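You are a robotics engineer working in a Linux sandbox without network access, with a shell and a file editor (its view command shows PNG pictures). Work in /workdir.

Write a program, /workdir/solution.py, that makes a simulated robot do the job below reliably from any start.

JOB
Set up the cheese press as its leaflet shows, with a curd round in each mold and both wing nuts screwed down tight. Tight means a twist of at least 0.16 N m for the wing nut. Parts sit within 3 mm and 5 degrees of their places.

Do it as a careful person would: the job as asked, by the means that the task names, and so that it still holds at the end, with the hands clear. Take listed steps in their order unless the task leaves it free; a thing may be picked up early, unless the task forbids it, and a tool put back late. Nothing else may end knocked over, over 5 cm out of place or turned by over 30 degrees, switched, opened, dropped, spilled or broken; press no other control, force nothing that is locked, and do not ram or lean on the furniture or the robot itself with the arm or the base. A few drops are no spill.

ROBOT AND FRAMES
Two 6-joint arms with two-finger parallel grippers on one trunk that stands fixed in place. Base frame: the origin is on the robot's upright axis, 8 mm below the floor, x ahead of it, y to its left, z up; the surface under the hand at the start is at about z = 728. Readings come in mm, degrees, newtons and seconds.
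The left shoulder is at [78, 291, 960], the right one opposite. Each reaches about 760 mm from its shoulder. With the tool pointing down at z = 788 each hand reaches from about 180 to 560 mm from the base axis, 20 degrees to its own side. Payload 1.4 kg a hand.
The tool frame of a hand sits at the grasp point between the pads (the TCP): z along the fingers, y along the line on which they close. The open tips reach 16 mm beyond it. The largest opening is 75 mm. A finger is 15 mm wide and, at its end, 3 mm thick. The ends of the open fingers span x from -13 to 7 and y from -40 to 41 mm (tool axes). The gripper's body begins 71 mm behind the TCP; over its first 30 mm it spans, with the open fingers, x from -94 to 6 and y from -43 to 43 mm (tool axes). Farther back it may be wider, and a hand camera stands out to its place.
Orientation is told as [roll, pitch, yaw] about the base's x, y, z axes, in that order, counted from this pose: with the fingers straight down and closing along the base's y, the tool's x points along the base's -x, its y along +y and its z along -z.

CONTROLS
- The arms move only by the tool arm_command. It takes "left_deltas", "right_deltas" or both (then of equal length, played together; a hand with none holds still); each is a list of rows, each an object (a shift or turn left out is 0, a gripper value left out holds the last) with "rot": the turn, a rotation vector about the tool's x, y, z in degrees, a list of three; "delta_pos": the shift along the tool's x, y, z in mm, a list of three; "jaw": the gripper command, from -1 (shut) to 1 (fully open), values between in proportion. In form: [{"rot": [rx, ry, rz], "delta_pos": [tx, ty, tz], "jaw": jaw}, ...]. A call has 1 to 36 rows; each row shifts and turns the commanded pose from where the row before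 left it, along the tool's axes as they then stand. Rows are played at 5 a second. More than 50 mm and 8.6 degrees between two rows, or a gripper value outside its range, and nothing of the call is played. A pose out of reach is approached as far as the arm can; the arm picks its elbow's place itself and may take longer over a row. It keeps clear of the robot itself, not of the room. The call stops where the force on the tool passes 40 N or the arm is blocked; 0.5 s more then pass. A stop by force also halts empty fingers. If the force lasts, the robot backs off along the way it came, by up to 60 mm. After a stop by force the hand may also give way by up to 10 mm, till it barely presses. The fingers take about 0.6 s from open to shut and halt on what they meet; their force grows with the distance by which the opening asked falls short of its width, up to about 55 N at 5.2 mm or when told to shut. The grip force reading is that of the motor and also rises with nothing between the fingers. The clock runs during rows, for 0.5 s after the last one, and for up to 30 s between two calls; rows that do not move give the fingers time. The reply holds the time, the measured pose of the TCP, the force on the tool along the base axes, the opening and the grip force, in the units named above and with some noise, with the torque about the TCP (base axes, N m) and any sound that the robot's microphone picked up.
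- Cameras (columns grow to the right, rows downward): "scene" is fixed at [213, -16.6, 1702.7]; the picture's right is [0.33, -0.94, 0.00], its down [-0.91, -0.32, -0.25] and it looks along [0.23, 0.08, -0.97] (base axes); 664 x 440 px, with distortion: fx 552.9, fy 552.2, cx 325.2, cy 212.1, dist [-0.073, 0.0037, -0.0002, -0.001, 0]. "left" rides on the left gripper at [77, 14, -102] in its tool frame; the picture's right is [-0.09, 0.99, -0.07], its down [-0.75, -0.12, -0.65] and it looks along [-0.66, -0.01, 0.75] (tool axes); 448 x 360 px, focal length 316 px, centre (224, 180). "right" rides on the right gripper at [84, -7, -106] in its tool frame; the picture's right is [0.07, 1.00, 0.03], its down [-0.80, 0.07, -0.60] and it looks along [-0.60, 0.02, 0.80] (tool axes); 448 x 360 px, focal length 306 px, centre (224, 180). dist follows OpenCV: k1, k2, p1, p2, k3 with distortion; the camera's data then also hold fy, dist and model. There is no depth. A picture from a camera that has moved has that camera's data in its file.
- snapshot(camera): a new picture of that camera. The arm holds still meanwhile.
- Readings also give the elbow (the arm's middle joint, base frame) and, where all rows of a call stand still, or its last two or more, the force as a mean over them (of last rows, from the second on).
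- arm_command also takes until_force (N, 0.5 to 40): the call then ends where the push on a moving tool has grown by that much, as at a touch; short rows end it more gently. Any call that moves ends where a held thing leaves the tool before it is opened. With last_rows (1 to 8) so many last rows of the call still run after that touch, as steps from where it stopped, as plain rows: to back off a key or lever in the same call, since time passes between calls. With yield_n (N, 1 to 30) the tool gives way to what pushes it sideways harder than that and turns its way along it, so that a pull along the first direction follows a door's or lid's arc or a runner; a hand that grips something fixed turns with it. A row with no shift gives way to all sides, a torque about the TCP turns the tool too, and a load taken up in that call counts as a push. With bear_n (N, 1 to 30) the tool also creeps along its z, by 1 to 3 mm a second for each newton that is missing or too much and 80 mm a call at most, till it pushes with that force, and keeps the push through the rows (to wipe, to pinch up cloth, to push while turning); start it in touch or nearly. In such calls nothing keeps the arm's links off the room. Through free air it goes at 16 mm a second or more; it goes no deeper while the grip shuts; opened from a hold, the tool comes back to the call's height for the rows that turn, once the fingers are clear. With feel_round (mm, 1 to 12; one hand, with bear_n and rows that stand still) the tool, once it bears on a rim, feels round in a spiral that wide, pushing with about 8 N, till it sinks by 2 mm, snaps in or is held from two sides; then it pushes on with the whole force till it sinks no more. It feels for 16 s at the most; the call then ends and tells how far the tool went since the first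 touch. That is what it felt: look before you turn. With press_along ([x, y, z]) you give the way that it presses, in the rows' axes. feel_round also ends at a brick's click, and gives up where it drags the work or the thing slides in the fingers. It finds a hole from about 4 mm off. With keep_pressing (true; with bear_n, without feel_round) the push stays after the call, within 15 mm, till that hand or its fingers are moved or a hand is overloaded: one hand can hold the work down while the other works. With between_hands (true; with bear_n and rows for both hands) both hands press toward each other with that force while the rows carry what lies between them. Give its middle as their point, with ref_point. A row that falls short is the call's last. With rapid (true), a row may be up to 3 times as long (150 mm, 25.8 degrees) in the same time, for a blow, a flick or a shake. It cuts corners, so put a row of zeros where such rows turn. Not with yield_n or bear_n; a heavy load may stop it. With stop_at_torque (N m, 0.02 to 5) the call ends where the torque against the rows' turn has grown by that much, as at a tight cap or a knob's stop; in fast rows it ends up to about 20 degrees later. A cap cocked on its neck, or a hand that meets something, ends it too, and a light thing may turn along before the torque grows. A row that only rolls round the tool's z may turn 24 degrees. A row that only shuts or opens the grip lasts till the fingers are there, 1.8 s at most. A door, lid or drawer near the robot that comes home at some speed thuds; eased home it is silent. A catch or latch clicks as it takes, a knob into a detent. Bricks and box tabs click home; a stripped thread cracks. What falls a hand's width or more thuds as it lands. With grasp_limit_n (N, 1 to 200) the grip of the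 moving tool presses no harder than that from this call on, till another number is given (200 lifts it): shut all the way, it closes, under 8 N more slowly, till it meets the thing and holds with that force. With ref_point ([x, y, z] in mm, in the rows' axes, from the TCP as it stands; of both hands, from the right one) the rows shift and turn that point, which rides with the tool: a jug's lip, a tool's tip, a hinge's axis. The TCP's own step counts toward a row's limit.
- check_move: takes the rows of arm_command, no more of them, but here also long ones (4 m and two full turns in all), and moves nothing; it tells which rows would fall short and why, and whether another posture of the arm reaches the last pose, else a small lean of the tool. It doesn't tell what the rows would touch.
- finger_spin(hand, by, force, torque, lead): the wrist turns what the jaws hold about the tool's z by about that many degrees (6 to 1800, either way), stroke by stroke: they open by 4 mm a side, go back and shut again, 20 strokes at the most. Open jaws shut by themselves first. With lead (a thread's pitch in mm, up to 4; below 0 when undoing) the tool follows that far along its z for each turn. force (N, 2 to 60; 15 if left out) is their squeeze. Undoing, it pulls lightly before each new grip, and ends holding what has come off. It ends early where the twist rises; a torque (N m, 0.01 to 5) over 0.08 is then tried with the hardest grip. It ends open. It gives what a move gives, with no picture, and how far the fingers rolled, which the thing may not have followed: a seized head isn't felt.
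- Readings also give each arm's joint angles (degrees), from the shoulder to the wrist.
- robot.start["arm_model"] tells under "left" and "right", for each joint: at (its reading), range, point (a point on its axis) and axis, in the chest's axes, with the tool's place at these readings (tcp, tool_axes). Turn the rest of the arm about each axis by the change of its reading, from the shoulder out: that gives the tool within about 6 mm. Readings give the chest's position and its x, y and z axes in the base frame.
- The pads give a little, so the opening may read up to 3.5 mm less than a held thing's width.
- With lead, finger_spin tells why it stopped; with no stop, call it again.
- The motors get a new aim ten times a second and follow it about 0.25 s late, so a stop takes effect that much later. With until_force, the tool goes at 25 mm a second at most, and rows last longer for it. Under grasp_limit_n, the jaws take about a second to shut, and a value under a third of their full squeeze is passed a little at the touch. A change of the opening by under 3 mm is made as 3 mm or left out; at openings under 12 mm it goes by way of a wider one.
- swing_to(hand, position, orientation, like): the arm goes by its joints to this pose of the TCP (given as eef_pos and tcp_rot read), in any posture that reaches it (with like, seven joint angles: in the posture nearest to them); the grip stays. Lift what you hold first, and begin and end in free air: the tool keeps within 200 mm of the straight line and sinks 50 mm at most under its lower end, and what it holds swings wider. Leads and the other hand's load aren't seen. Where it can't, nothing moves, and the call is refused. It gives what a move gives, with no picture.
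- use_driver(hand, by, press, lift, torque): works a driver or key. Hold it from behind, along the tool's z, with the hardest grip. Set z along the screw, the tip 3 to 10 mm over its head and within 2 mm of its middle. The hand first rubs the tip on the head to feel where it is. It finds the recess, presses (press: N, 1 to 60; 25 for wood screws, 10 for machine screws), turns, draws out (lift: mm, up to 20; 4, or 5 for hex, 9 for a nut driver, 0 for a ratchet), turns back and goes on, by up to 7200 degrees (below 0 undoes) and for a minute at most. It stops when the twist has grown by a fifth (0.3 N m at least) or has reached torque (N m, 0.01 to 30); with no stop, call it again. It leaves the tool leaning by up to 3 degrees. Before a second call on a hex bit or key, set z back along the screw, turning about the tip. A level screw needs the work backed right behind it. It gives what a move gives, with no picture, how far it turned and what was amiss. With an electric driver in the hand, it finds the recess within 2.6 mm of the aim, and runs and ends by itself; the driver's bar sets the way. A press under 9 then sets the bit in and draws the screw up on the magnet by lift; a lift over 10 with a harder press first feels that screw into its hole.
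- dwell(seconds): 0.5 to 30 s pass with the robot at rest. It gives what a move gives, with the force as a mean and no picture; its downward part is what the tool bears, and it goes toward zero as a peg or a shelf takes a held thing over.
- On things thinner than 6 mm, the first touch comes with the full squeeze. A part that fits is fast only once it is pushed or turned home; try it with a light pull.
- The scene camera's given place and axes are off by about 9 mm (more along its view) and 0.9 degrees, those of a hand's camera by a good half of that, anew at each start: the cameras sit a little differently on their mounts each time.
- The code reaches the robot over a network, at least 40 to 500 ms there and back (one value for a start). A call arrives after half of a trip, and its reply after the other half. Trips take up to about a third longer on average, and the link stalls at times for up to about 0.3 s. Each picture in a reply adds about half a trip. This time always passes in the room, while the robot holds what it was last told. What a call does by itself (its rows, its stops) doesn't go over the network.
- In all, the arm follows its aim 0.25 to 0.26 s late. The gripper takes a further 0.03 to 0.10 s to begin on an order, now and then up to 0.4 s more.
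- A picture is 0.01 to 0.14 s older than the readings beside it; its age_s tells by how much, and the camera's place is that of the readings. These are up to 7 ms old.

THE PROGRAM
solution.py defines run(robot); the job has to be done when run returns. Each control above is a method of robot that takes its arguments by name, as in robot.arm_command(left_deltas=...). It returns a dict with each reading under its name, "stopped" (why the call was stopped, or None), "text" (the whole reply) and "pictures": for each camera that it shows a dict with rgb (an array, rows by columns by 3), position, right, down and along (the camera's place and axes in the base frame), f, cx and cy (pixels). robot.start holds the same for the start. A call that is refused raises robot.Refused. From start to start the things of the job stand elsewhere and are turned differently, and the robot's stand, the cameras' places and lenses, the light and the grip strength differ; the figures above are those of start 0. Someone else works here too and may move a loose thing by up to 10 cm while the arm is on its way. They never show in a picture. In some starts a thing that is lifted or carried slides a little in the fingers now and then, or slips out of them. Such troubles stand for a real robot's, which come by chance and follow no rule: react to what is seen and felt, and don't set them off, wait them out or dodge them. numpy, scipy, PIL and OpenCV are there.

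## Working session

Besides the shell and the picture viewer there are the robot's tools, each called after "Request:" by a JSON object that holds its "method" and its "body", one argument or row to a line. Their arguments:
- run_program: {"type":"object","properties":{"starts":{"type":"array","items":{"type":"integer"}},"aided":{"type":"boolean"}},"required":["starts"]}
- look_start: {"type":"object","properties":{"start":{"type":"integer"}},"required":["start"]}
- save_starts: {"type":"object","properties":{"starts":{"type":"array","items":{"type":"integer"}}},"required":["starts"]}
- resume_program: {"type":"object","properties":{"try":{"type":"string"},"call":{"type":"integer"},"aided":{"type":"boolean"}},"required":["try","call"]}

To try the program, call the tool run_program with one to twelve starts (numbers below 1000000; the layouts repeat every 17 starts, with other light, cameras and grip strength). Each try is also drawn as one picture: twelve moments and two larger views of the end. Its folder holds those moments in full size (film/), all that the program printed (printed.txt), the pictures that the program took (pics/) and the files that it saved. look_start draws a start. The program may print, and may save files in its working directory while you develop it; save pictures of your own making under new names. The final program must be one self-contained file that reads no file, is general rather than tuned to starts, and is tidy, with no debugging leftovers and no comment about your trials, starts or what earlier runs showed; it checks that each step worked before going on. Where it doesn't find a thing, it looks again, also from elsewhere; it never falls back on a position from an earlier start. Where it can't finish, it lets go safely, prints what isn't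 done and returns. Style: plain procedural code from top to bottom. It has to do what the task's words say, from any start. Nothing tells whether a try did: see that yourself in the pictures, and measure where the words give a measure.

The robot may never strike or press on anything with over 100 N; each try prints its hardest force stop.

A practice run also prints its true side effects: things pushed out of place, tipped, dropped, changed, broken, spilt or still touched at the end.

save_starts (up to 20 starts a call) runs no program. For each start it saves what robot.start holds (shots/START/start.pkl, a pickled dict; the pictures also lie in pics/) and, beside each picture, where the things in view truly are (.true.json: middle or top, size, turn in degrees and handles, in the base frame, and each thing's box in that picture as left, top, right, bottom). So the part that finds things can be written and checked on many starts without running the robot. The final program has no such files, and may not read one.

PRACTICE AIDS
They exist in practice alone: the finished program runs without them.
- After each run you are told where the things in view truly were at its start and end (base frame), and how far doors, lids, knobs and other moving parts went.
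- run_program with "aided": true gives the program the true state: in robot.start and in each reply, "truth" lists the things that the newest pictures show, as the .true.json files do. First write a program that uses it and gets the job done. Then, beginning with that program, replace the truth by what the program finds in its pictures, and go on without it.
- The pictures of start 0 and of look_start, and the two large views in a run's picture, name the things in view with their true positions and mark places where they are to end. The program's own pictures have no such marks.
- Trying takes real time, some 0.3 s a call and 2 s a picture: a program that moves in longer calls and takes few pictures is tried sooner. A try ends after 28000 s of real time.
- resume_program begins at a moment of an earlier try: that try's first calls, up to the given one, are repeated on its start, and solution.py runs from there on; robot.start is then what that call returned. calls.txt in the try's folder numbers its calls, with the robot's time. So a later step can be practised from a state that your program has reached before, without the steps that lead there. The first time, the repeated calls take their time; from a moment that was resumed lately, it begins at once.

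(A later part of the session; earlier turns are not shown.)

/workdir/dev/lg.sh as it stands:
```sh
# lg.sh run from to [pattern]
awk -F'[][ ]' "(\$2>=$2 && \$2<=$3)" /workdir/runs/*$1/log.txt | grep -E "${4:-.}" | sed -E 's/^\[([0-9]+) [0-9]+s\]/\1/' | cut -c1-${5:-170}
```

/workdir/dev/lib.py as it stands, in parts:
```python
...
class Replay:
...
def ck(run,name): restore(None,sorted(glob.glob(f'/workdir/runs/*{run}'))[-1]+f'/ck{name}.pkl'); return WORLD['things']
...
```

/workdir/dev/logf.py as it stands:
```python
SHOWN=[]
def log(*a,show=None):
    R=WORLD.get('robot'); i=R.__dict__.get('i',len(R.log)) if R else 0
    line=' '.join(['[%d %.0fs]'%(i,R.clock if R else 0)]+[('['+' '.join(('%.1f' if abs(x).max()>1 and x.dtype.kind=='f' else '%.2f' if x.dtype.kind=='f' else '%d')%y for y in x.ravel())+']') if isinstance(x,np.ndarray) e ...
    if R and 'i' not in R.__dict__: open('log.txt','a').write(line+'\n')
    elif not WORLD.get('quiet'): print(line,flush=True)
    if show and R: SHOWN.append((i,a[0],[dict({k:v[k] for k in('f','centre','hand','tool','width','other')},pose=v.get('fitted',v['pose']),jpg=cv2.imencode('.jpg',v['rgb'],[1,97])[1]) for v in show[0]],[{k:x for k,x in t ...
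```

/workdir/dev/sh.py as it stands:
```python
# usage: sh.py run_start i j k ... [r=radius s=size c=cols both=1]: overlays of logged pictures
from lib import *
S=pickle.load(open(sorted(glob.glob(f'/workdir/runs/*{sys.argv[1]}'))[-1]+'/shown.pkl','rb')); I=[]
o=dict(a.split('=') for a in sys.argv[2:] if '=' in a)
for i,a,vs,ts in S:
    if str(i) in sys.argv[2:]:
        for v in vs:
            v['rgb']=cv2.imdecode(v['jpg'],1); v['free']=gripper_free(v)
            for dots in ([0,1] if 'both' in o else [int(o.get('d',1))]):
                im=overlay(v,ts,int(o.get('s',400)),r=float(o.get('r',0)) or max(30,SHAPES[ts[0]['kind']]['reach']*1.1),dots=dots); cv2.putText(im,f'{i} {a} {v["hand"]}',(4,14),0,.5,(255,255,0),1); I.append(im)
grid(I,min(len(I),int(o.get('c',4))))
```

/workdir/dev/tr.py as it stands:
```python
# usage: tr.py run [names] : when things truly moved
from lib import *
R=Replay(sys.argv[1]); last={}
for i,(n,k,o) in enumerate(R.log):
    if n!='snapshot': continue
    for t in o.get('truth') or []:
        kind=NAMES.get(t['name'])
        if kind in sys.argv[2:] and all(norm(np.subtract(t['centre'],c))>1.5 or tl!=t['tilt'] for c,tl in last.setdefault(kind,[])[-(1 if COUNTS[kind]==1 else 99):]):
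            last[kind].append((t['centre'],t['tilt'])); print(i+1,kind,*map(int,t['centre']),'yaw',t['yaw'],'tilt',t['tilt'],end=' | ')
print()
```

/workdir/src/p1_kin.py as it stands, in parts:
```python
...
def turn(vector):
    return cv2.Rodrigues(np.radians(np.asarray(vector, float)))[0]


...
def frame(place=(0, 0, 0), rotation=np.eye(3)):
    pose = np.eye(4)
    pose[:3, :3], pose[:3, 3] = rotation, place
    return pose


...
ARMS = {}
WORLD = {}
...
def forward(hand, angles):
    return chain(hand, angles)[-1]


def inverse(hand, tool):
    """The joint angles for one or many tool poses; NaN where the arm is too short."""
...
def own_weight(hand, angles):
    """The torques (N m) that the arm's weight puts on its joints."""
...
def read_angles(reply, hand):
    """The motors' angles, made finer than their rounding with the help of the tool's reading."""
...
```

View /workdir/dev/v.png

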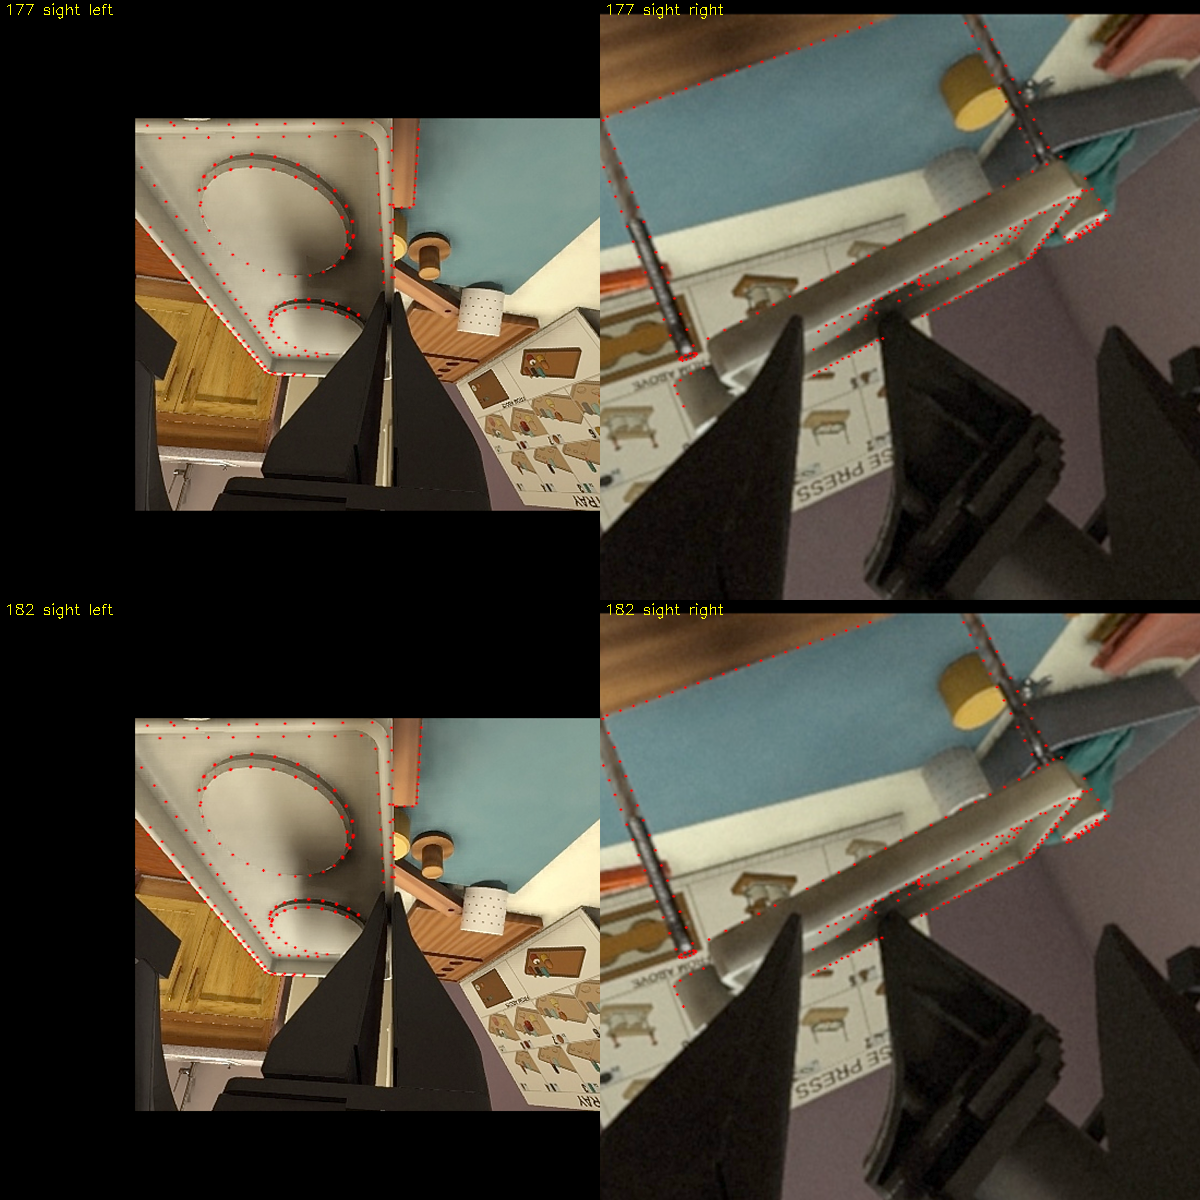

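```bash
cd /workdir/dev; cat /tmp/a.txt | cut -c1-200; bash lg.sh 033_start150 410 440 'take|goal|bias' 200; python t40.py 033_start150 410 520 bar 0 | sed 's/thread//' | cut -c1-110 | head -16; bash lg.sh 033_start150 430 500 'lower' 100 | head -12;  bash lg.sh 033_start150 668 700 'take|goal|bias' 200; python t40.py 033_start150 668 760 bar 0 | sed 's/thread//' | cut -c1-110 | head -14
```

```text
410 take bar [530.4 -106.7 741.5] tilt 0 right 29 -5.9 [0.17 0.30 -0.94] 
422 goal right -1.9 [398.3 23.1 846.9]
430 bias [-0.18 0.10 0.21] [-0.42 -0.10 0.00]
410 true -105.1 -152.6 -174 yaw 60.0 tilt 0 base 408 25 | SET follower -33.80 [-0.2 -1.5 0.6] 1.35 0.49 [0.57 
433 true -0.6 -2.1 17 yaw 80.0 tilt 2 base 408 25 |  [-0.7 -2.0 17.0] [-1.0 -2.4 17.2]
438 true 0.0 0.0 11 yaw 80.0 tilt 6 base 408 25 |  [0.9 -0.7 12.7] [-0.4 0.1 29.1]
442 true -1.3 1.8 -6 yaw 80.0 tilt 5 base 408 25 |  [-0.7 0.6 -4.5] [-1.8 1.5 11.2]
447 true -0.3 2.0 -8 yaw 81.0 tilt 5 base 408 25 |  [0.6 0.5 -6.7] [-0.6 1.7 8.2]
452 true -1.2 0.8 -7 yaw 80.0 tilt 5 base 408 25 |  [-0.4 0.5 -5.4] [-1.5 0.2 9.0]
457 true -0.2 1.0 -7 yaw 80.0 tilt 6 base 408 25 |  [0.8 0.6 -5.5] [-0.4 0.8 10.0]
462 true -1.2 0.8 -7 yaw 80.0 tilt 6 base 408 25 |  [-0.1 0.6 -5.5] [-1.4 0.3 9.8]
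467 true 0.6 2.1 -7 yaw 81.0 tilt 5 base 408 25 |  [0.9 0.5 -5.9] [-0.3 2.1 9.0]
472 true 0.8 1.2 -8 yaw 80.0 tilt 6 base 408 25 |  [1.1 0.6 -6.4] [-0.2 0.9 9.0]
477 true 0.8 1.2 -7 yaw 80.0 tilt 5 base 408 25 |  [1.1 0.7 -5.3] [-0.1 0.7 9.0]
482 true 0.8 1.2 -7 yaw 80.0 tilt 5 base 408 25 |  [1.0 0.6 -5.8] [-0.1 0.1 8.0]
487 true -0.3 2.0 -7 yaw 80.0 tilt 6 base 408 25 |  [0.2 0.7 -5.6] [-1.1 1.0 9.8]
492 true -0.2 1.0 -7 yaw 80.0 tilt 5 base 408 25 |  [0.0 0.8 -5.7] [-1.2 0.9 9.0]
497 true 0.8 1.2 -8 yaw 80.0 tilt 5 base 408 25 |  [1.0 0.6 -6.4] [-0.2 1.1 8.3]
502 true 0.6 2.1 -8 yaw 80.0 tilt 5 base 408 25 |  [1.0 0.7 -6.3] [-0.3 1.8 8.6]
431 lower [0.1 -1.4 0.4] [-0.06 -0.39 0.01] lead [-0.05 0.97 -0.25] [5.9 5.4 0.6]
435 lower [0.2 1.5 6.5] [0.53 -0.67 -0.04] lead [-0.16 0.04 -0.25] [1.2 2.1 0.6]
440 lower [-0.1 0.3 3.5] [0.20 -0.35 0.28] lead [-0.12 -0.15 -0.25] [0.0 -0.4 1.5]
444 lower [-0.5 -2.8 8.0] [0.91 -0.33 -0.50] lead [0.2 1.5 -0.2] [-5.8 -4.6 -2.1]
449 lower [0.4 -2.1 7.5] [0.99 -0.60 -0.23] lead [-0.1 2.7 -0.2] [-4.7 -5.0 -1.1]
454 lower [-0.0 -1.9 7.4] [0.63 -1.00 -0.37] lead [-0.1 3.8 -0.2] [-5.4 -5.8 -3.3]
459 lower [-0.4 -1.9 7.3] [0.60 -0.98 -0.50] lead [0.2 5.0 -0.2] [-5.3 -5.4 -2.6]
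464 lower [-0.4 -0.1 5.4] [0.28 -0.97 -0.51] lead [0.4 5.0 -0.2] [-5.2 -4.9 -3.2]
469 lower [-0.2 0.2 4.7] [0.11 -0.88 -0.31] lead [0.5 4.9 -0.2] [-5.1 -4.6 -2.5]
474 lower [-0.6 0.2 5.1] [0.35 -0.61 -0.31] lead [0.9 4.8 -0.2] [-4.9 -5.3 -2.7]
479 lower [-0.1 0.1 5.9] [0.48 -0.82 -0.17] lead [0.9 4.7 -0.2] [-5.1 -5.2 -2.1]
484 lower [0.4 -0.3 5.0] [0.56 -0.92 -0.33] lead [0.7 4.9 -0.2] [-5.2 -4.5 -3.3]
668 take bar [550.2 -181.1 739.1] tilt 0 right 30 -12.8 [0.17 -0.05 -0.98] 
679 goal right -3.2 [397.5 23.0 844.4]
687 bias [2.1 -1.6 -0.2] [-0.78 0.08 -0.13]
690 true -1.3 -4.3 7 yaw 80.0 tilt 2 base 408 25 |  [-1.4 -4.0 7.7] [-1.3 -3.2 9.3]
695 true 9.7 -3.4 14 yaw 80.0 tilt 4 base 408 25 |  [8.6 -3.7 15.1] [8.7 -4.6 16.0]
700 true 13.4 -6.8 14 yaw 80.0 tilt 5 base 408 25 |  [12.0 -8.5 17.9] [12.2 -7.8 14.6]
705 true -1.9 -6.4 7 yaw 79.0 tilt 6 base 408 25 |  [-2.8 -8.7 8.9] [-2.3 -5.4 16.1]
710 true 0.9 -4.9 14 yaw 79.0 tilt 6 base 408 25 |  [-0.1 -6.5 15.4] [0.6 -4.8 21.3]
715 true 0.5 -3.0 12 yaw 79.0 tilt 5 base 408 25 |  [-0.5 -4.5 13.8] [0.1 -3.0 18.4]
720 true -1.6 -2.3 2 yaw 79.0 tilt 6 base 408 25 |  [-2.8 -4.2 4.3] [-2.0 -2.3 12.5]
725 true -5.1 0.1 5 yaw 79.0 tilt 5 base 408 25 |  [-6.3 -1.4 7.2] [-5.3 0.7 15.3]
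730 true -2.8 -1.5 5 yaw 79.0 tilt 6 base 408 25 |  [-3.8 -3.5 6.7] [-2.8 -1.6 14.1]
735 true -0.8 -1.2 12 yaw 79.0 tilt 5 base 408 25 |  [-1.6 -2.8 13.0] [-0.7 -1.3 14.4]
740 true 17.1 -5.1 7 yaw 81.0 tilt 6 base 408 25 |  [15.2 -5.3 20.8] [16.5 -7.1 8.5]
745 true 14.5 -7.6 9 yaw 83.0 tilt 6 base 408 25 |  [12.5 -5.2 21.1] [14.1 -14.4 10.1]
749 true -0.2 1.0 -8 yaw 79.0 tilt 5 base 408 25 |  [-1.8 -0.2 -5.8] [-0.7 1.3 0.5]
753 true -1.0 -9.8 -15 yaw 80.0 tilt 2 base 402 36 | MISHAP the press is not where it was
```

```bash
cd /workdir/dev; bash lg.sh 033_start150 1025 1050 'take|goal|grip|sight' 200; python t40.py 033_start150 1025 1130 washer -1 | sed 's/thread//' | cut -c1-110 | head -17; bash lg.sh 033_start150 1025 1130 'lower' 100 | cut -c1-32 | paste -s
```

```text
1025 take washer [383.1 -163.9 734.3] tilt 1 right 10 -11.3 [-0.02 0.01 -1.00] 
1036 grip washer [0.00 -0.19 0.68] [0.1 -1.4 -0.1] [0.74] [62]
1036 goal right -2.4 [368.3 -47.0 889.4]
1040 sight base [0.7 -1.2 -0.9] [0.54 0.27] washer [-1.1 1.5 2.1] [1.4 0.3 0.0] [0.75 0.75] [61 8] 0.948
1043 sight base [0.18 0.13 0.04] [0.57 0.27] washer [-0.18 0.10 -0.18] [0.21 -0.36 0.11] [0.69 0.59] [62 44] 0.945
1048 sight base [-1.2 1.0 0.1] [0.55 0.22] washer [-0.31 0.15 -0.03] [-0.13 -0.42 0.14] [0.70 0.57] [62 45] 0.943
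1025 true -107.1 -50.7 -174 yaw 109.0 tilt 0 base 404 36 | SET washer 84.40 [-0.87 -0.02 -0.65] 2.55 0.44 [0.5
1043 true 0.5 -3.2 10 yaw 105.0 tilt 2 base 404 36 |  [1.6 -0.4 9.8]
1048 true -3.0 -5.3 7 yaw 104.0 tilt 2 base 404 36 |  [-1.7 -2.8 6.8]
1053 true -1.1 -4.7 9 yaw 104.0 tilt 3 base 404 36 |  [-0.4 -2.6 8.6]
1058 true -0.8 -5.7 8 yaw 103.0 tilt 3 base 404 36 |  [0.1 -3.3 8.5]
1063 true 0.2 -5.4 9 yaw 104.0 tilt 3 base 404 36 |  [1.2 -2.8 9.7]
1068 true -3.3 -7.6 5 yaw 103.0 tilt 4 base 404 36 |  [-2.1 -4.9 5.5]
1073 true 1.4 -2.8 8 yaw 103.0 tilt 4 base 404 36 |  [2.0 -0.4 8.3]
1078 true -3.0 -2.2 7 yaw 102.0 tilt 4 base 404 36 |  [-2.3 -0.0 7.2]
1083 true -1.4 -3.8 8 yaw 102.0 tilt 4 base 404 36 |  [-0.7 -1.4 8.2]
1088 true 1.1 -1.9 9 yaw 101.0 tilt 3 base 404 36 |  [1.8 0.5 9.2]
1093 true -3.9 -2.5 8 yaw 101.0 tilt 3 base 404 36 |  [-3.3 -0.1 8.8]
1098 true 1.8 -3.8 7 yaw 97.0 tilt 3 base 404 36 |  [2.4 -1.1 7.1]
1103 true -1.7 0.3 6 yaw 97.0 tilt 4 base 404 36 |  [-1.3 2.9 6.0]
1108 true -5.2 -8.2 7 yaw 96.0 tilt 4 base 404 36 |  [-4.4 -5.6 6.5]
1113 true 4.0 -1.0 9 yaw 96.0 tilt 4 base 404 36 |  [4.1 1.1 8.8]
1118 true -3.0 -2.2 8 yaw 96.0 tilt 4 base 404 36 |  [-2.6 -0.1 8.0]
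1041 lower [1.8 -0.6 1.0] [0.15 	1045 lower [-0.8 1.4 6.7] [0.66 	1050 lower [-2.1 2.1 6.4] [0.27 	1055 lower [0.2 0.8 6.8] [0.43 0	1060 lower [-1.1 2.0 5.6] [0.1 1	1065 lower [0.8 -1.1 6.2] [0.92 	1070 lower [0.7 -4.4 7.2] [0.21 	1075 lower [1.5 -2.6 7.1] [0.30 	1080 lower [-1.5 5.7 5.1] [0.6 1	1085 lower [0.3 -3.5 7.7] [0.47 	1090 lower [0.5 -0.8 7.9] [0.30 	1095 lower [-2.7 6.3 6.0] [0.0 1	1100 lower [1.9 -1.3 8.0] [0.61 	1105 lower [0.3 1.6 6.4] [0.82 0	1110 lower [-1.6 2.1 6.2] [0.03 	1115 lower [2.2 -3.1 7.7] [0.44 	1120 lower [-1.7 1.4 6.4] [0.15 
```

```bash
cd /workdir/dev; cat /tmp/a.txt | cut -c1-200; cat > t55.py <<'E'
from lib import *
run=sys.argv[1]; a,b=int(sys.argv[2]),int(sys.argv[3]); h=sys.argv[4]
for k in sys.argv[5:]:
    ck(run,k); print(k,WORLD['calls'],ARMS[h]['friction'],ARMS[h]['sag'])
R=Replay(run); T=forward(h,read_angles(R.start,h)); q0=0; c0=0
for i,(n,k,o) in enumerate(R.log,1):
    if n!='arm_command' or h+'_deltas' not in k or isinstance(o,str): continue
    for r in k[h+'_deltas']: T=T@frame(r['delta_pos'],turn(np.array(r['rot'])))
    q=read_angles(o,h); c=inverse(h,T)
    if a<=i<=b: print(i,len(k[h+'_deltas']),'dq',*['%5.1f'%x for x in q-q0],'| c-q',*['%5.1f'%x for x in c-q],'REACH'*('out of reach' in o['text']))
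    if o['stopped'] or 'out of reach' in o['text']: T=forward(h,q)
    q0=q
    if i==b: print(q,own_weight(h,q))
E
python t55.py 033_start150 1044 1091 right 5 9 13 14; python t55.py 033_start150 688 708 right
```

```text
5 300 [0.15 0.42 0.35 0.47 0.62 0.48] [-0.   -0.03 -0.21  0.09  0.02 -0.01]
9 668 [0.24 0.26 0.29 0.31 0.59 0.6 ] [-0.03 -0.28  0.34  0.12  0.29 -0.01]
13 978 [0.24 0.36 0.43 0.56 0.56 0.55] [ 0.   -0.29 -0.05  0.22  0.    0.  ]
14 1025 [0.23 0.38 0.39 0.59 0.6  0.53] [-0.03 -0.27  0.49  0.15  0.05 -0.03]
1044 2 dq  -0.2   0.0   0.3   0.0  -0.0  -0.1 | c-q  -0.3   1.1   1.2  -0.0  -0.1  -0.7 
1045 8 dq  -0.2   0.2   2.1  -1.8   1.0  -0.2 | c-q  -0.1   1.2   2.3  -2.4  -0.7  -0.3 
1046 4 dq   0.2   0.2  -2.4   2.0  -1.1   0.4 | c-q   0.2   0.9  -0.4   0.6  -0.3   0.4 
1049 2 dq   0.0   0.4  -0.5   0.8   0.4   0.2 | c-q   0.4   0.9  -0.2   0.1   1.0   0.3 
1050 7 dq   0.0  -0.0   2.1  -1.8   0.9   0.3 | c-q   0.4   1.2   2.2  -2.8   0.0  -0.1 
1051 4 dq  -0.0   0.4  -3.1   2.2  -0.9  -0.5 | c-q   0.4   1.0  -0.1   0.1  -0.3  -0.7 
1054 2 dq  -0.3   0.4   0.0   0.1   0.8  -0.2 | c-q  -0.1   1.0  -0.3   0.3   0.8  -0.5 
1055 7 dq  -0.1   0.2   1.8  -1.6   0.9   0.6 | c-q   0.1   1.1   2.4  -2.8  -0.1  -0.3 
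1056 4 dq   0.0  -0.2  -2.4   2.0  -1.2  -0.7 | c-q   0.1  -0.5  -0.0   0.1  -0.1  -0.3 
1059 2 dq   0.1   0.5  -0.4   0.5   0.3   0.4 | c-q   0.1   1.0  -0.1   0.1   1.0   0.5 
1060 8 dq  -0.0   0.4   1.9  -1.3   1.0   0.6 | c-q   0.1   0.9   2.6  -3.3   0.0  -0.1 
1061 5 dq  -0.1  -0.1  -2.8   1.8  -1.0  -0.5 | c-q   0.0  -0.4   0.1   0.0  -0.3  -0.8 
1064 2 dq  -0.6   0.1   0.2  -0.6   0.4   0.1 | c-q  -0.4   0.2   1.6  -0.9   1.2   0.5 
1065 8 dq  -0.4   0.3   2.5  -1.8   1.8   0.9 | c-q   0.0   1.1   2.3  -2.6  -0.6  -0.2 
1066 4 dq   0.5  -0.2  -2.1   2.2  -1.7  -0.8 | c-q   0.4  -1.9  -0.1   0.1  -0.2  -0.7 
1069 3 dq   0.4  -0.0  -0.1  -0.3   0.4  -0.3 | c-q   0.4  -1.7   0.4  -0.5   0.9  -0.7 
1070 7 dq   0.0  -0.5   2.4  -2.6   0.1  -0.3 | c-q   0.4  -0.7   2.1  -1.8   0.8  -0.4 
1071 4 dq   0.2  -0.1  -1.9   2.5   0.2   0.0 | c-q   0.3  -1.5  -0.3   0.4   0.6  -0.2 
1074 2 dq   0.0  -0.0   0.5  -0.1  -0.8   0.3 | c-q   0.2  -1.8   1.3  -0.2  -0.3   0.1 
1075 7 dq  -0.0  -0.6   2.5  -3.0   0.0  -0.0 | c-q   0.2  -0.8   2.0  -1.5   0.2  -0.2 
1076 4 dq   0.0  -0.1  -1.8   2.8   0.0  -0.4 | c-q   0.3  -1.5  -0.4   0.4   0.9  -0.6 
1079 2 dq  -0.2   0.4  -0.4   0.1   0.3   0.0 | c-q  -0.2   0.9  -0.2   0.3   0.9  -0.2 
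1080 8 dq  -0.4   0.5   2.1  -1.3   1.6   0.5 | c-q  -0.0   0.9   2.3  -3.1  -0.7  -0.2 
1081 5 dq  -0.1  -0.2  -2.6   1.6  -1.5  -0.0 | c-q  -0.0   0.1  -0.5   0.4  -0.5  -0.4 
1084 2 dq   0.7  -0.0   0.0  -0.2  -0.5  -1.0 | c-q   0.4  -1.7   1.6  -0.9  -0.4  -1.0 
1085 8 dq   0.0  -0.8   3.1  -3.3   0.0  -0.4 | c-q   0.4  -0.1   1.7  -1.2  -0.1  -0.6 
1086 4 dq   0.3   0.4  -2.7   3.1   0.1  -0.2 | c-q   0.3   0.9   0.0   0.4   0.3  -0.6 
1089 2 dq  -0.6  -0.1   0.1   0.1  -0.7   0.9 | c-q  -0.3  -1.5   1.7  -0.2  -0.4   0.3 
1090 8 dq   0.0  -0.6   2.9  -3.1  -0.1   0.0 | c-q  -0.2  -0.2   2.0  -1.6   0.1   0.2 
1091 4 dq   0.1   0.3  -2.4   3.0   0.1  -0.0 | c-q  -0.1   1.0  -0.2   0.2   0.8  -0.0 
[ 30.79  30.09 -13.82 -15.11   2.6  -96.6 ] [ 0.    9.37  5.1  -0.03 -0.02 -0.  ]
688 5 dq   0.8  -1.0   5.8  -4.7  -3.6  -1.0 | c-q   0.4  -2.5   1.1  -0.7  -0.5  -0.8 
691 7 dq   1.1   5.0 -11.0   4.6  -1.7   2.2 | c-q   0.4   1.4  -1.6   3.2  -0.4   0.6 
692 8 dq   0.1  -2.5   7.8  -3.5  -0.0  -2.9 | c-q   0.1  -2.0   2.0  -1.0  -0.3  -0.7 
693 7 dq  -0.3   1.9  -6.6   3.5   0.0   0.1 | c-q  -0.2   1.7  -2.1   3.0  -0.0  -0.2 
696 3 dq   0.3   1.3  -1.1  -0.1  -0.4   2.8 | c-q   0.2   0.7  -1.6   3.3  -0.4   0.3 
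697 7 dq  -0.2  -3.1   7.7  -3.6  -0.1  -3.3 | c-q  -0.1  -2.1   2.1  -0.6  -0.3  -0.5 
698 6 dq  -0.4   2.8  -8.8   3.9   0.0   0.1 | c-q  -0.0   0.1   1.4   2.4   0.1   0.4 
701 4 dq   0.8  -3.1   7.4  -1.7  -2.8  -0.6 | c-q   0.5  -2.4   1.2  -0.8  -0.8  -0.7 
702 6 dq  -0.6   0.9   0.5  -0.7   2.4   0.9 | c-q  -0.4   0.9  -0.0   0.1   0.8   0.4 
703 5 dq   0.6  -0.7  -0.9   0.9  -2.6  -0.9 | c-q   0.4  -2.3  -0.1   0.2  -0.6  -0.6 
706 3 dq   0.3   0.1   0.0   0.0   0.1  -0.0 | c-q   0.5  -0.1  -0.3   0.4   0.1  -0.0 
707 6 dq  -0.8   1.1   0.5  -0.3   2.8   1.2 | c-q  -0.2   0.8  -0.2   0.2   0.7   0.4 
708 6 dq   0.9  -0.5  -3.2   1.6  -2.9  -1.0 | c-q   0.4  -0.9   1.2  -0.4  -0.4  -0.7 
[ 46.4   55.52 -60.99  -5.1    0.2   31.2 ] [ 0.   12.07  5.05  0.28 -0.    0.  ]
```

```bash
cd /workdir/dev; cat /tmp/a.txt | cut -c1-200; python sh.py 033_start150 1043 s=520 r=70 c=2
```

```text
(no output)
```

View /workdir/dev/v.png

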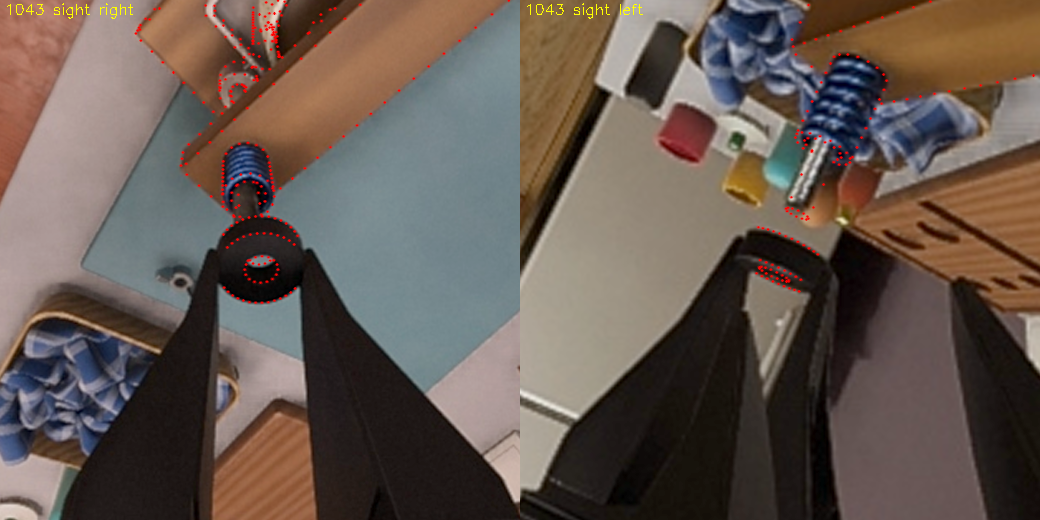

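```bash
cd /workdir/dev; cat /tmp/a.txt | cut -c1-200; ps aux | grep t54 | head -2; bash lg.sh 033_start150 0 1400 'SET|review' 75; cat > t56.py <<'E'
import re,glob,numpy as np
np.set_printoptions(precision=2,suppress=True)
D={}
for d in sorted(glob.glob('/workdir/runs/0[23]*/log.txt')):
    if d[14:17]<'026': continue
    for l in open(d):
        m=re.search(r'SET (\w+) \S+ \[(.*?)\] (\S+) (\S+) \[(.*?)\]',l)
        if m and float(m[4])>.35 and len(m[5].split())==2: D.setdefault(m[1],[]).append([*map(float,m[2].split()),float(m[3])])
for k,v in D.items(): v=np.array(v); print(k,len(v),np.median(v,0),1.48*np.median(abs(v-np.median(v,0)),0),abs(v).max(0))
E
python t56.py
```

```text
033_start146 14 15 61s min 0.43 [('pan', array([464., -90., 738.]), np.float64(0.5))]
agent     8978  0.0  0.0   4320  2656 ?        S    23:09   0:00 grep t54
169 SET pan 0 [0.78 0.06 -0.63] 0.74 0.65 [0.67 0.62] [411 223]
210 SET curd 33.80 [-0.27 0.51 -0.77] 0.31 0.65 [0.75 0.57] [79 52]
268 SET curd -33.80 [2.0 0.2 -0.4] 1.30 0.60 [0.62 0.64] [62 59]
300 SET mold 33.80 [0.1 -0.1 -1.4] 0.51 0.65 [0.68 0.66] [84 77]
343 SET mold -33.80 [-1.4 0.0 0.3] 3.89 0.59 [0.66 0.55] [89 79]
374 SET follower 33.80 [-0.30 -0.74 0.12] 1.51 0.58 [0.67 0.47] [80 40]
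410 SET follower -33.80 [-0.2 -1.5 0.6] 1.35 0.49 [0.57 0.42] [73 33]
658 review [-0.8 -0.5 -1.9] 0.66
668 SET bar 0 [-0.1 -0.3 1.6] 2.40 0.16 [0.22 0.18 0.16 0.07] [134 142 131 
668 SET follower 33.80 [0.04 -0.89 0.73] 2.82 0.51 [0.48 0.59 0.56 0.43] [5
668 SET follower -33.80 [-0.5 -2.3 0.2] 1.38 0.47 [0.41 0.60 0.55 0.36] [48
822 review [-2.1 4.4 -1.0] 0.38
832 SET bar 0 [0.14 -0.69 0.99] 1.19 0.14 [0.17 0.16 0.18 0.06] [130 142 12
832 SET follower 33.80 [0.2 -1.2 0.7] 2.53 0.51 [0.46 0.60 0.56 0.46] [53 4
832 SET follower -33.80 [0.4 -2.5 -0.1] 0.61 0.44 [0.34 0.55 0.57 0.35] [50
873 SET bar 0 [-1.0 -0.5 -1.2] 0.26 0.69 [0.75 0.69] [68 132]
942 SET spring 84.40 [0.81 -0.61 -0.44] 2.66 0.44 [0.54 0.39] [50 49]
978 SET spring -84.40 [1.2 1.1 -0.1] 0.70 0.48 [0.66 0.37] [48 50]
1025 SET washer 84.40 [-0.87 -0.02 -0.65] 2.55 0.44 [0.50 0.42] [79 80]
1192 review [-0.3 0.1 -1.3] 0.63
1202 SET washer 84.40 [-0.1 -0.0 -1.7] 1.36 0.37 [0.43 0.37 0.00 0.34] [48 
1202 SET washer -84.40 [0.3 1.4 -0.6] 0.52 0.16 [0.46 0.19 0.11 0.13] [5 46
1202 SET spring -84.40 [0.56 -0.37 -0.62] 1.66 0.40 [0.00 0.36 0.45 0.45] [
1244 SET washer -84.40 [-0.9 0.8 -1.1] 1.08 0.53 [0.66 0.45] [83 79]
1311 SET nut 84.40 [0.29 -0.83 -0.71] 1.10 0.54 [0.65 0.48] [85 87]
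pan 19 [ 0.5  -0.03 -0.18  0.99] [0.64 0.52 0.41 0.37] [1.   1.1  0.63 1.97]
curd 38 [-0.06  0.1  -0.32  0.53] [0.62 0.61 0.34 0.36] [2.  1.9 2.  1.3]
mold 37 [ 0.22  0.1  -0.3   0.67] [0.61 0.47 1.1  0.34] [2.4  1.7  2.   3.89]
follower 31 [-0.19 -0.44  0.6   1.68] [1.32 0.68 0.47 0.25] [1.8  2.5  1.7  2.72]
bar 14 [ 0.06 -0.34 -0.24  0.38] [1.13 0.34 0.39 0.24] [1.5  0.8  1.2  0.77]
spring 25 [0.27 0.2  0.   1.17] [0.78 1.18 0.59 0.46] [1.4  2.6  1.2  3.09]
washer 23 [ 0.16 -0.42 -0.76  1.5 ] [0.59 0.71 0.5  0.61] [1.5  1.5  1.7  3.31]
nut 22 [ 0.92 -0.15  0.35  1.32] [0.64 0.98 1.18 0.51] [2.5  2.2  2.1  2.33]
```

```bash
cd /workdir/dev; bash lg.sh 033_start152 944 1262 'STEP|take|still|at |closed|grip|found|MISH|spots|down|moved|settle|catch|SET nut|loose|review|stroke' 150; python tr.py 033_start152 nut base | tr '|' '\n' | awk '$1>940 && $1<1262' | paste -s -d'|'
```

```text
944 STEP 16 ('nut', -84.4)
944 take nut [263.0 231.9 726.5] tilt 91 left 1755 -17.3 [0.03 0.10 -0.99] AWKWARD
946 still nut [0.77 -0.07 0.15] [0.47 0.42 0.54 0.33 0.33 0.33 0.38] 83 1.000
948 still nut [-0.50 0.14 0.22] [0.42 0.54 0.32 0.32 0.33 0.38 0.45] 71 1.001
951 at [0.2 -0.4 -6.6]
952 closed nut 9.70 12.37
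955 grip nut [7.5 -1.4 0.5] [3.7 4.4 -5.9] [0.32] [50]
957 grip nut [1.1 0.5 1.1] [-1.3 0.3 -2.7] [0.43] [49]
959 still nut [1.5 -0.3 -0.4] [0.50 0.57] 77 1.021
961 still nut [0.01 0.54 0.10] [0.47 0.58 0.53] 72 1.019
964 at [0.8 0.1 1.4]
965 closed nut 38.60 39.59
970 grip nut [-0.44 0.08 0.32] [-0.28 -0.58 -0.75] [0.59 0.36] [71 47]
971 spots nut right -3 [540.0 -84.0] tipped 0
973 grip nut [0.07 0.24 -0.05] [-0.18 0.56 -0.31] [0.48] [72]
976 down [-2.0 0.4 -0.8] [3.5 2.5 4.0]
982 moved nut [-0.40 0.97 0.07] [-0.0 0.1 2.3] [0.36 0.00] [89 0]
990 found (array([538.91, -82.47, 740.23]), '2 0.33') (array([ 501.52, -200.55,  727.47]), '2 0.16')
990 MISHAP a nut is not where it was
1047 review [1.2 1.4 -0.2] 0.59
1057 SET nut -84.40 [0.4 1.1 -1.7] 1.99 0.14 [0.21 0.41 0.08 0.11] [77 4 58 76]
1057 loose [-83.0 2.1 166.5] 1.98 0.15
1057 STEP 17 ('nut', -84.4)
1057 take nut [539.1 -84.2 740.3] tilt 2 right 10 -4.9 [-0.02 0.02 -1.00] 
1059 still nut [1.1 -0.2 -0.1] [0.37 0.39 0.47 0.46 0.30 0.34 0.37] 88 0.997
1061 still nut [0.01 -0.02 0.26] [0.39 0.47 0.47 0.30 0.35 0.37 0.48] 88 0.997
1062 at [-0.10 0.80 0.59]
1063 closed nut 38.60 39.59
1066 grip nut [-1.1 0.3 -0.3] [-0.3 1.5 0.3] [0.47] [76]
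1074 settle [-1.6 -0.8 -0.3]
1080 catch [1.6 -0.4 -0.3] [-6.1 -2.7 -5.3]
1086 settle [-1.5 -0.9 -0.4]
1092 catch [1.4 -1.2 -1.1] [-5.2 -2.9 -5.1]
1097 SET nut -84.40 [2.0 -0.2 2.1] 1.66 0.46 [0.62 0.34] [85 87]
1097 loose [-82.0 0.4 170.8] 3.30 0.46
1097 STEP 18 ('nut', -84.4)
1097 take nut [380.9 -61.6 908.2] tilt 3 right 10 -6.5 [-0.05 0.02 -1.00] 
1100 still nut [-0.65 0.77 0.27] [0.61 0.33 0.59] 88 1.003
1102 still nut [0.11 -0.31 0.38] [0.60 0.35 0.60 0.65] 89 1.007
1103 at [-0.48 -0.94 -0.62]
1104 closed nut 38.60 39.59
1107 grip nut [2.4 -0.3 0.3] [0.3 9.9 0.1] [0.55] [71]
1111 MISHAP the press is not where it was
1116 grip nut [1.1 0.1 -0.0] [0.0 4.0 -0.5] [0.57] [73]
1119 grip nut [2.0 0.2 -0.3] [-0.3 4.9 0.4] [0.57] [73]
1124 down [-11.3 13.4 4.7] [-1.6 -6.0 2.2]
1125 down [-18.3 11.2 -0.5] [-1.5 -4.8 2.7]
1131 moved nut [-14.6 4.2 1.0] [-0.1 -2.1 -2.8] [0.64 0.00] [87 0]
1184 review [-4.9 -1.4 -2.2] 0.33
1194 SET nut -84.40 [-1.4 -0.3 2.2] 1.36 0.23 [0.22 0.29 0.11 0.31] [76 20 64 80]
1194 loose [-85.5 -1.7 171.0] 5.19 0.21
1194 STEP 19 ('nut', -84.4)
1194 take nut [169.5 435.7 728.0] tilt 1 left 0 -inf [-0.74 -0.25 -0.63] AWKWARD
1194 MISHAP no hand gets at a nut
1248 review [-1.0 -0.5 -1.6] 0.57
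1258 SET nut -84.40 [-0.98 0.65 -0.26] 1.75 0.35 [0.29 0.42 0.37 0.37] [75 30 55 84]
1258 STEP 20 ('nut', -84.4)
1260 stroke 280 127 [-84.6 -1.1 168.7] 0.49 0.59 [351.8 27.8 816.8] 97.93
 955 nut 268 231 754 yaw -33.0 tilt 92 | 957 nut 291 51 1011 yaw -21.0 tilt 48 | 973 nut 544 -83 783 yaw 45.0 tilt 1 | 981 nut 543 -82 749 yaw 46.0 tilt 0 | 1066 nut 543 -84 797 yaw 46.0 tilt 1 | 1069 nut 380 -59 946 yaw 16.0 tilt 1 | 1073 nut 382 -59 919 yaw 16.0 tilt 0 | 1085 base 362 21 824 yaw -74.0 tilt 0 | 1085 nut 385 -60 919 yaw 16.0 tilt 0 | 1091 nut 339 101 910 yaw 31.0 tilt 0 | 1107 base 365 11 839 yaw -75.0 tilt 9 | 1107 nut 382 -54 945 yaw -133.0 tilt 9 | 1107 nut 340 104 910 yaw 30.0 tilt 9 | 1110 base 367 6 835 yaw -76.0 tilt 6 | 1110 nut 387 -64 937 yaw -163.0 tilt 6 | 1110 nut 347 97 912 yaw 29.0 tilt 6 | 1116 nut 346 96 911 yaw 29.0 tilt 6 | 1119 base 367 -1 841 yaw -73.0 tilt 10 | 1119 nut 383 -67 947 yaw -134.0 tilt 10 | 1119 nut 336 90 912 yaw 32.0 tilt 10 | 1130 base 356 30 824 yaw -82.0 tilt 0 | 1130 nut 368 -53 918 yaw -133.0 tilt 0 | 1130 nut 344 112 910 yaw 23.0 tilt 0 
```

```bash
cd /workdir/dev; grep -h "catch" ../runs/0{29,32,33}*/log.txt | grep -v MISH | sed -E 's/.*catch \[([^]]*)\] \[[^ ]* [^ ]* ([^]]*)\]/\1 f\2/' | paste -s -d'|'; cat /tmp/a.txt | cut -c1-200; grep -n "'pan'\|'bar'\|ROD_TOP" ../src/p3_shape.py | head
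```

```text
2.2 0.8 -4.0 f-6.0|0.9 -0.7 -4.4 f-5.0|0.4 -0.6 -2.1 f-5.6|-1.3 -0.1 6.4 f-2.4|0.1 -0.3 4.9 f-1.6|0.4 1.2 -1.7 f-5.3|1.5 -0.4 -2.9 f-7.1|0.4 -0.5 -1.9 f-5.2|-1.5 0.4 5.0 f-2.5|1.0 -0.4 3.3 f-2.5|0.4 0.2 -3.0 f-9.1|-2.6 -1.3 6.0 f-1.7|-0.1 1.5 -2.1 f-6.3|-0.4 -4.4 7.8 f-1.6|0.4 -3.7 7.6 f-0.5|0.4 -3.4 8.7 f-2.3|0.7 -3.8 9.3 f-1.9|1.1 -2.9 8.6 f-2.6|-0.4 3.0 -1.7 f-9.5|1.6 -0.4 -4.2 f-5.2|-2.3 -2.6 8.8 f-3.0|1.1 -2.1 9.3 f-2.3|1.3 -0.3 8.6 f-2.1|0.7 -0.9 6.9 f-1.4|0.4 -0.2 9.6 f-2.5|0.2 0.2 -3.7 f-7.1|-0.5 -1.1 -3.2 f-7.0|0.6 -0.0 -2.8 f-8.9|1.9 -0.9 -1.5 f-5.0|2.0 -2.0 -0.6 f-5.8|1.7 1.0 -0.9 f-5.6|-6.3 2.2 -0.6 f-9.6|-0.4 -0.7 -3.7 f-7.2|-1.3 0.8 -3.7 f-4.2|0.42 -0.37 0.07 f-7.2|1.7 -1.3 -0.9 f-5.8|1.6 -0.4 -0.3 f-5.3|1.4 -1.2 -1.1 f-5.1
033_start146 14 15 61s min 0.43 [('pan', array([464., -90., 738.]), np.float64(0.5))]
60:ROD_X, ROD_RADIUS, ROD_TOP, BASE_TOP = 84.4, 3.3, 171.5, 25.0
68:                  *[solid(circle(ROD_RADIUS, x), BASE_TOP, ROD_TOP) for x in (ROD_X, -ROD_X)]),
69:    'pan': shape(6, solid(rectangle(144, 75), 0, PAN_RIM, [rectangle(138.4, 69.4)], creases=False),
74:    'bar': shape(6, solid(rectangle(201.5, 30.6), 0, 17.4, [circle(4.5, x) for x in (ROD_X, -ROD_X)])),
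```

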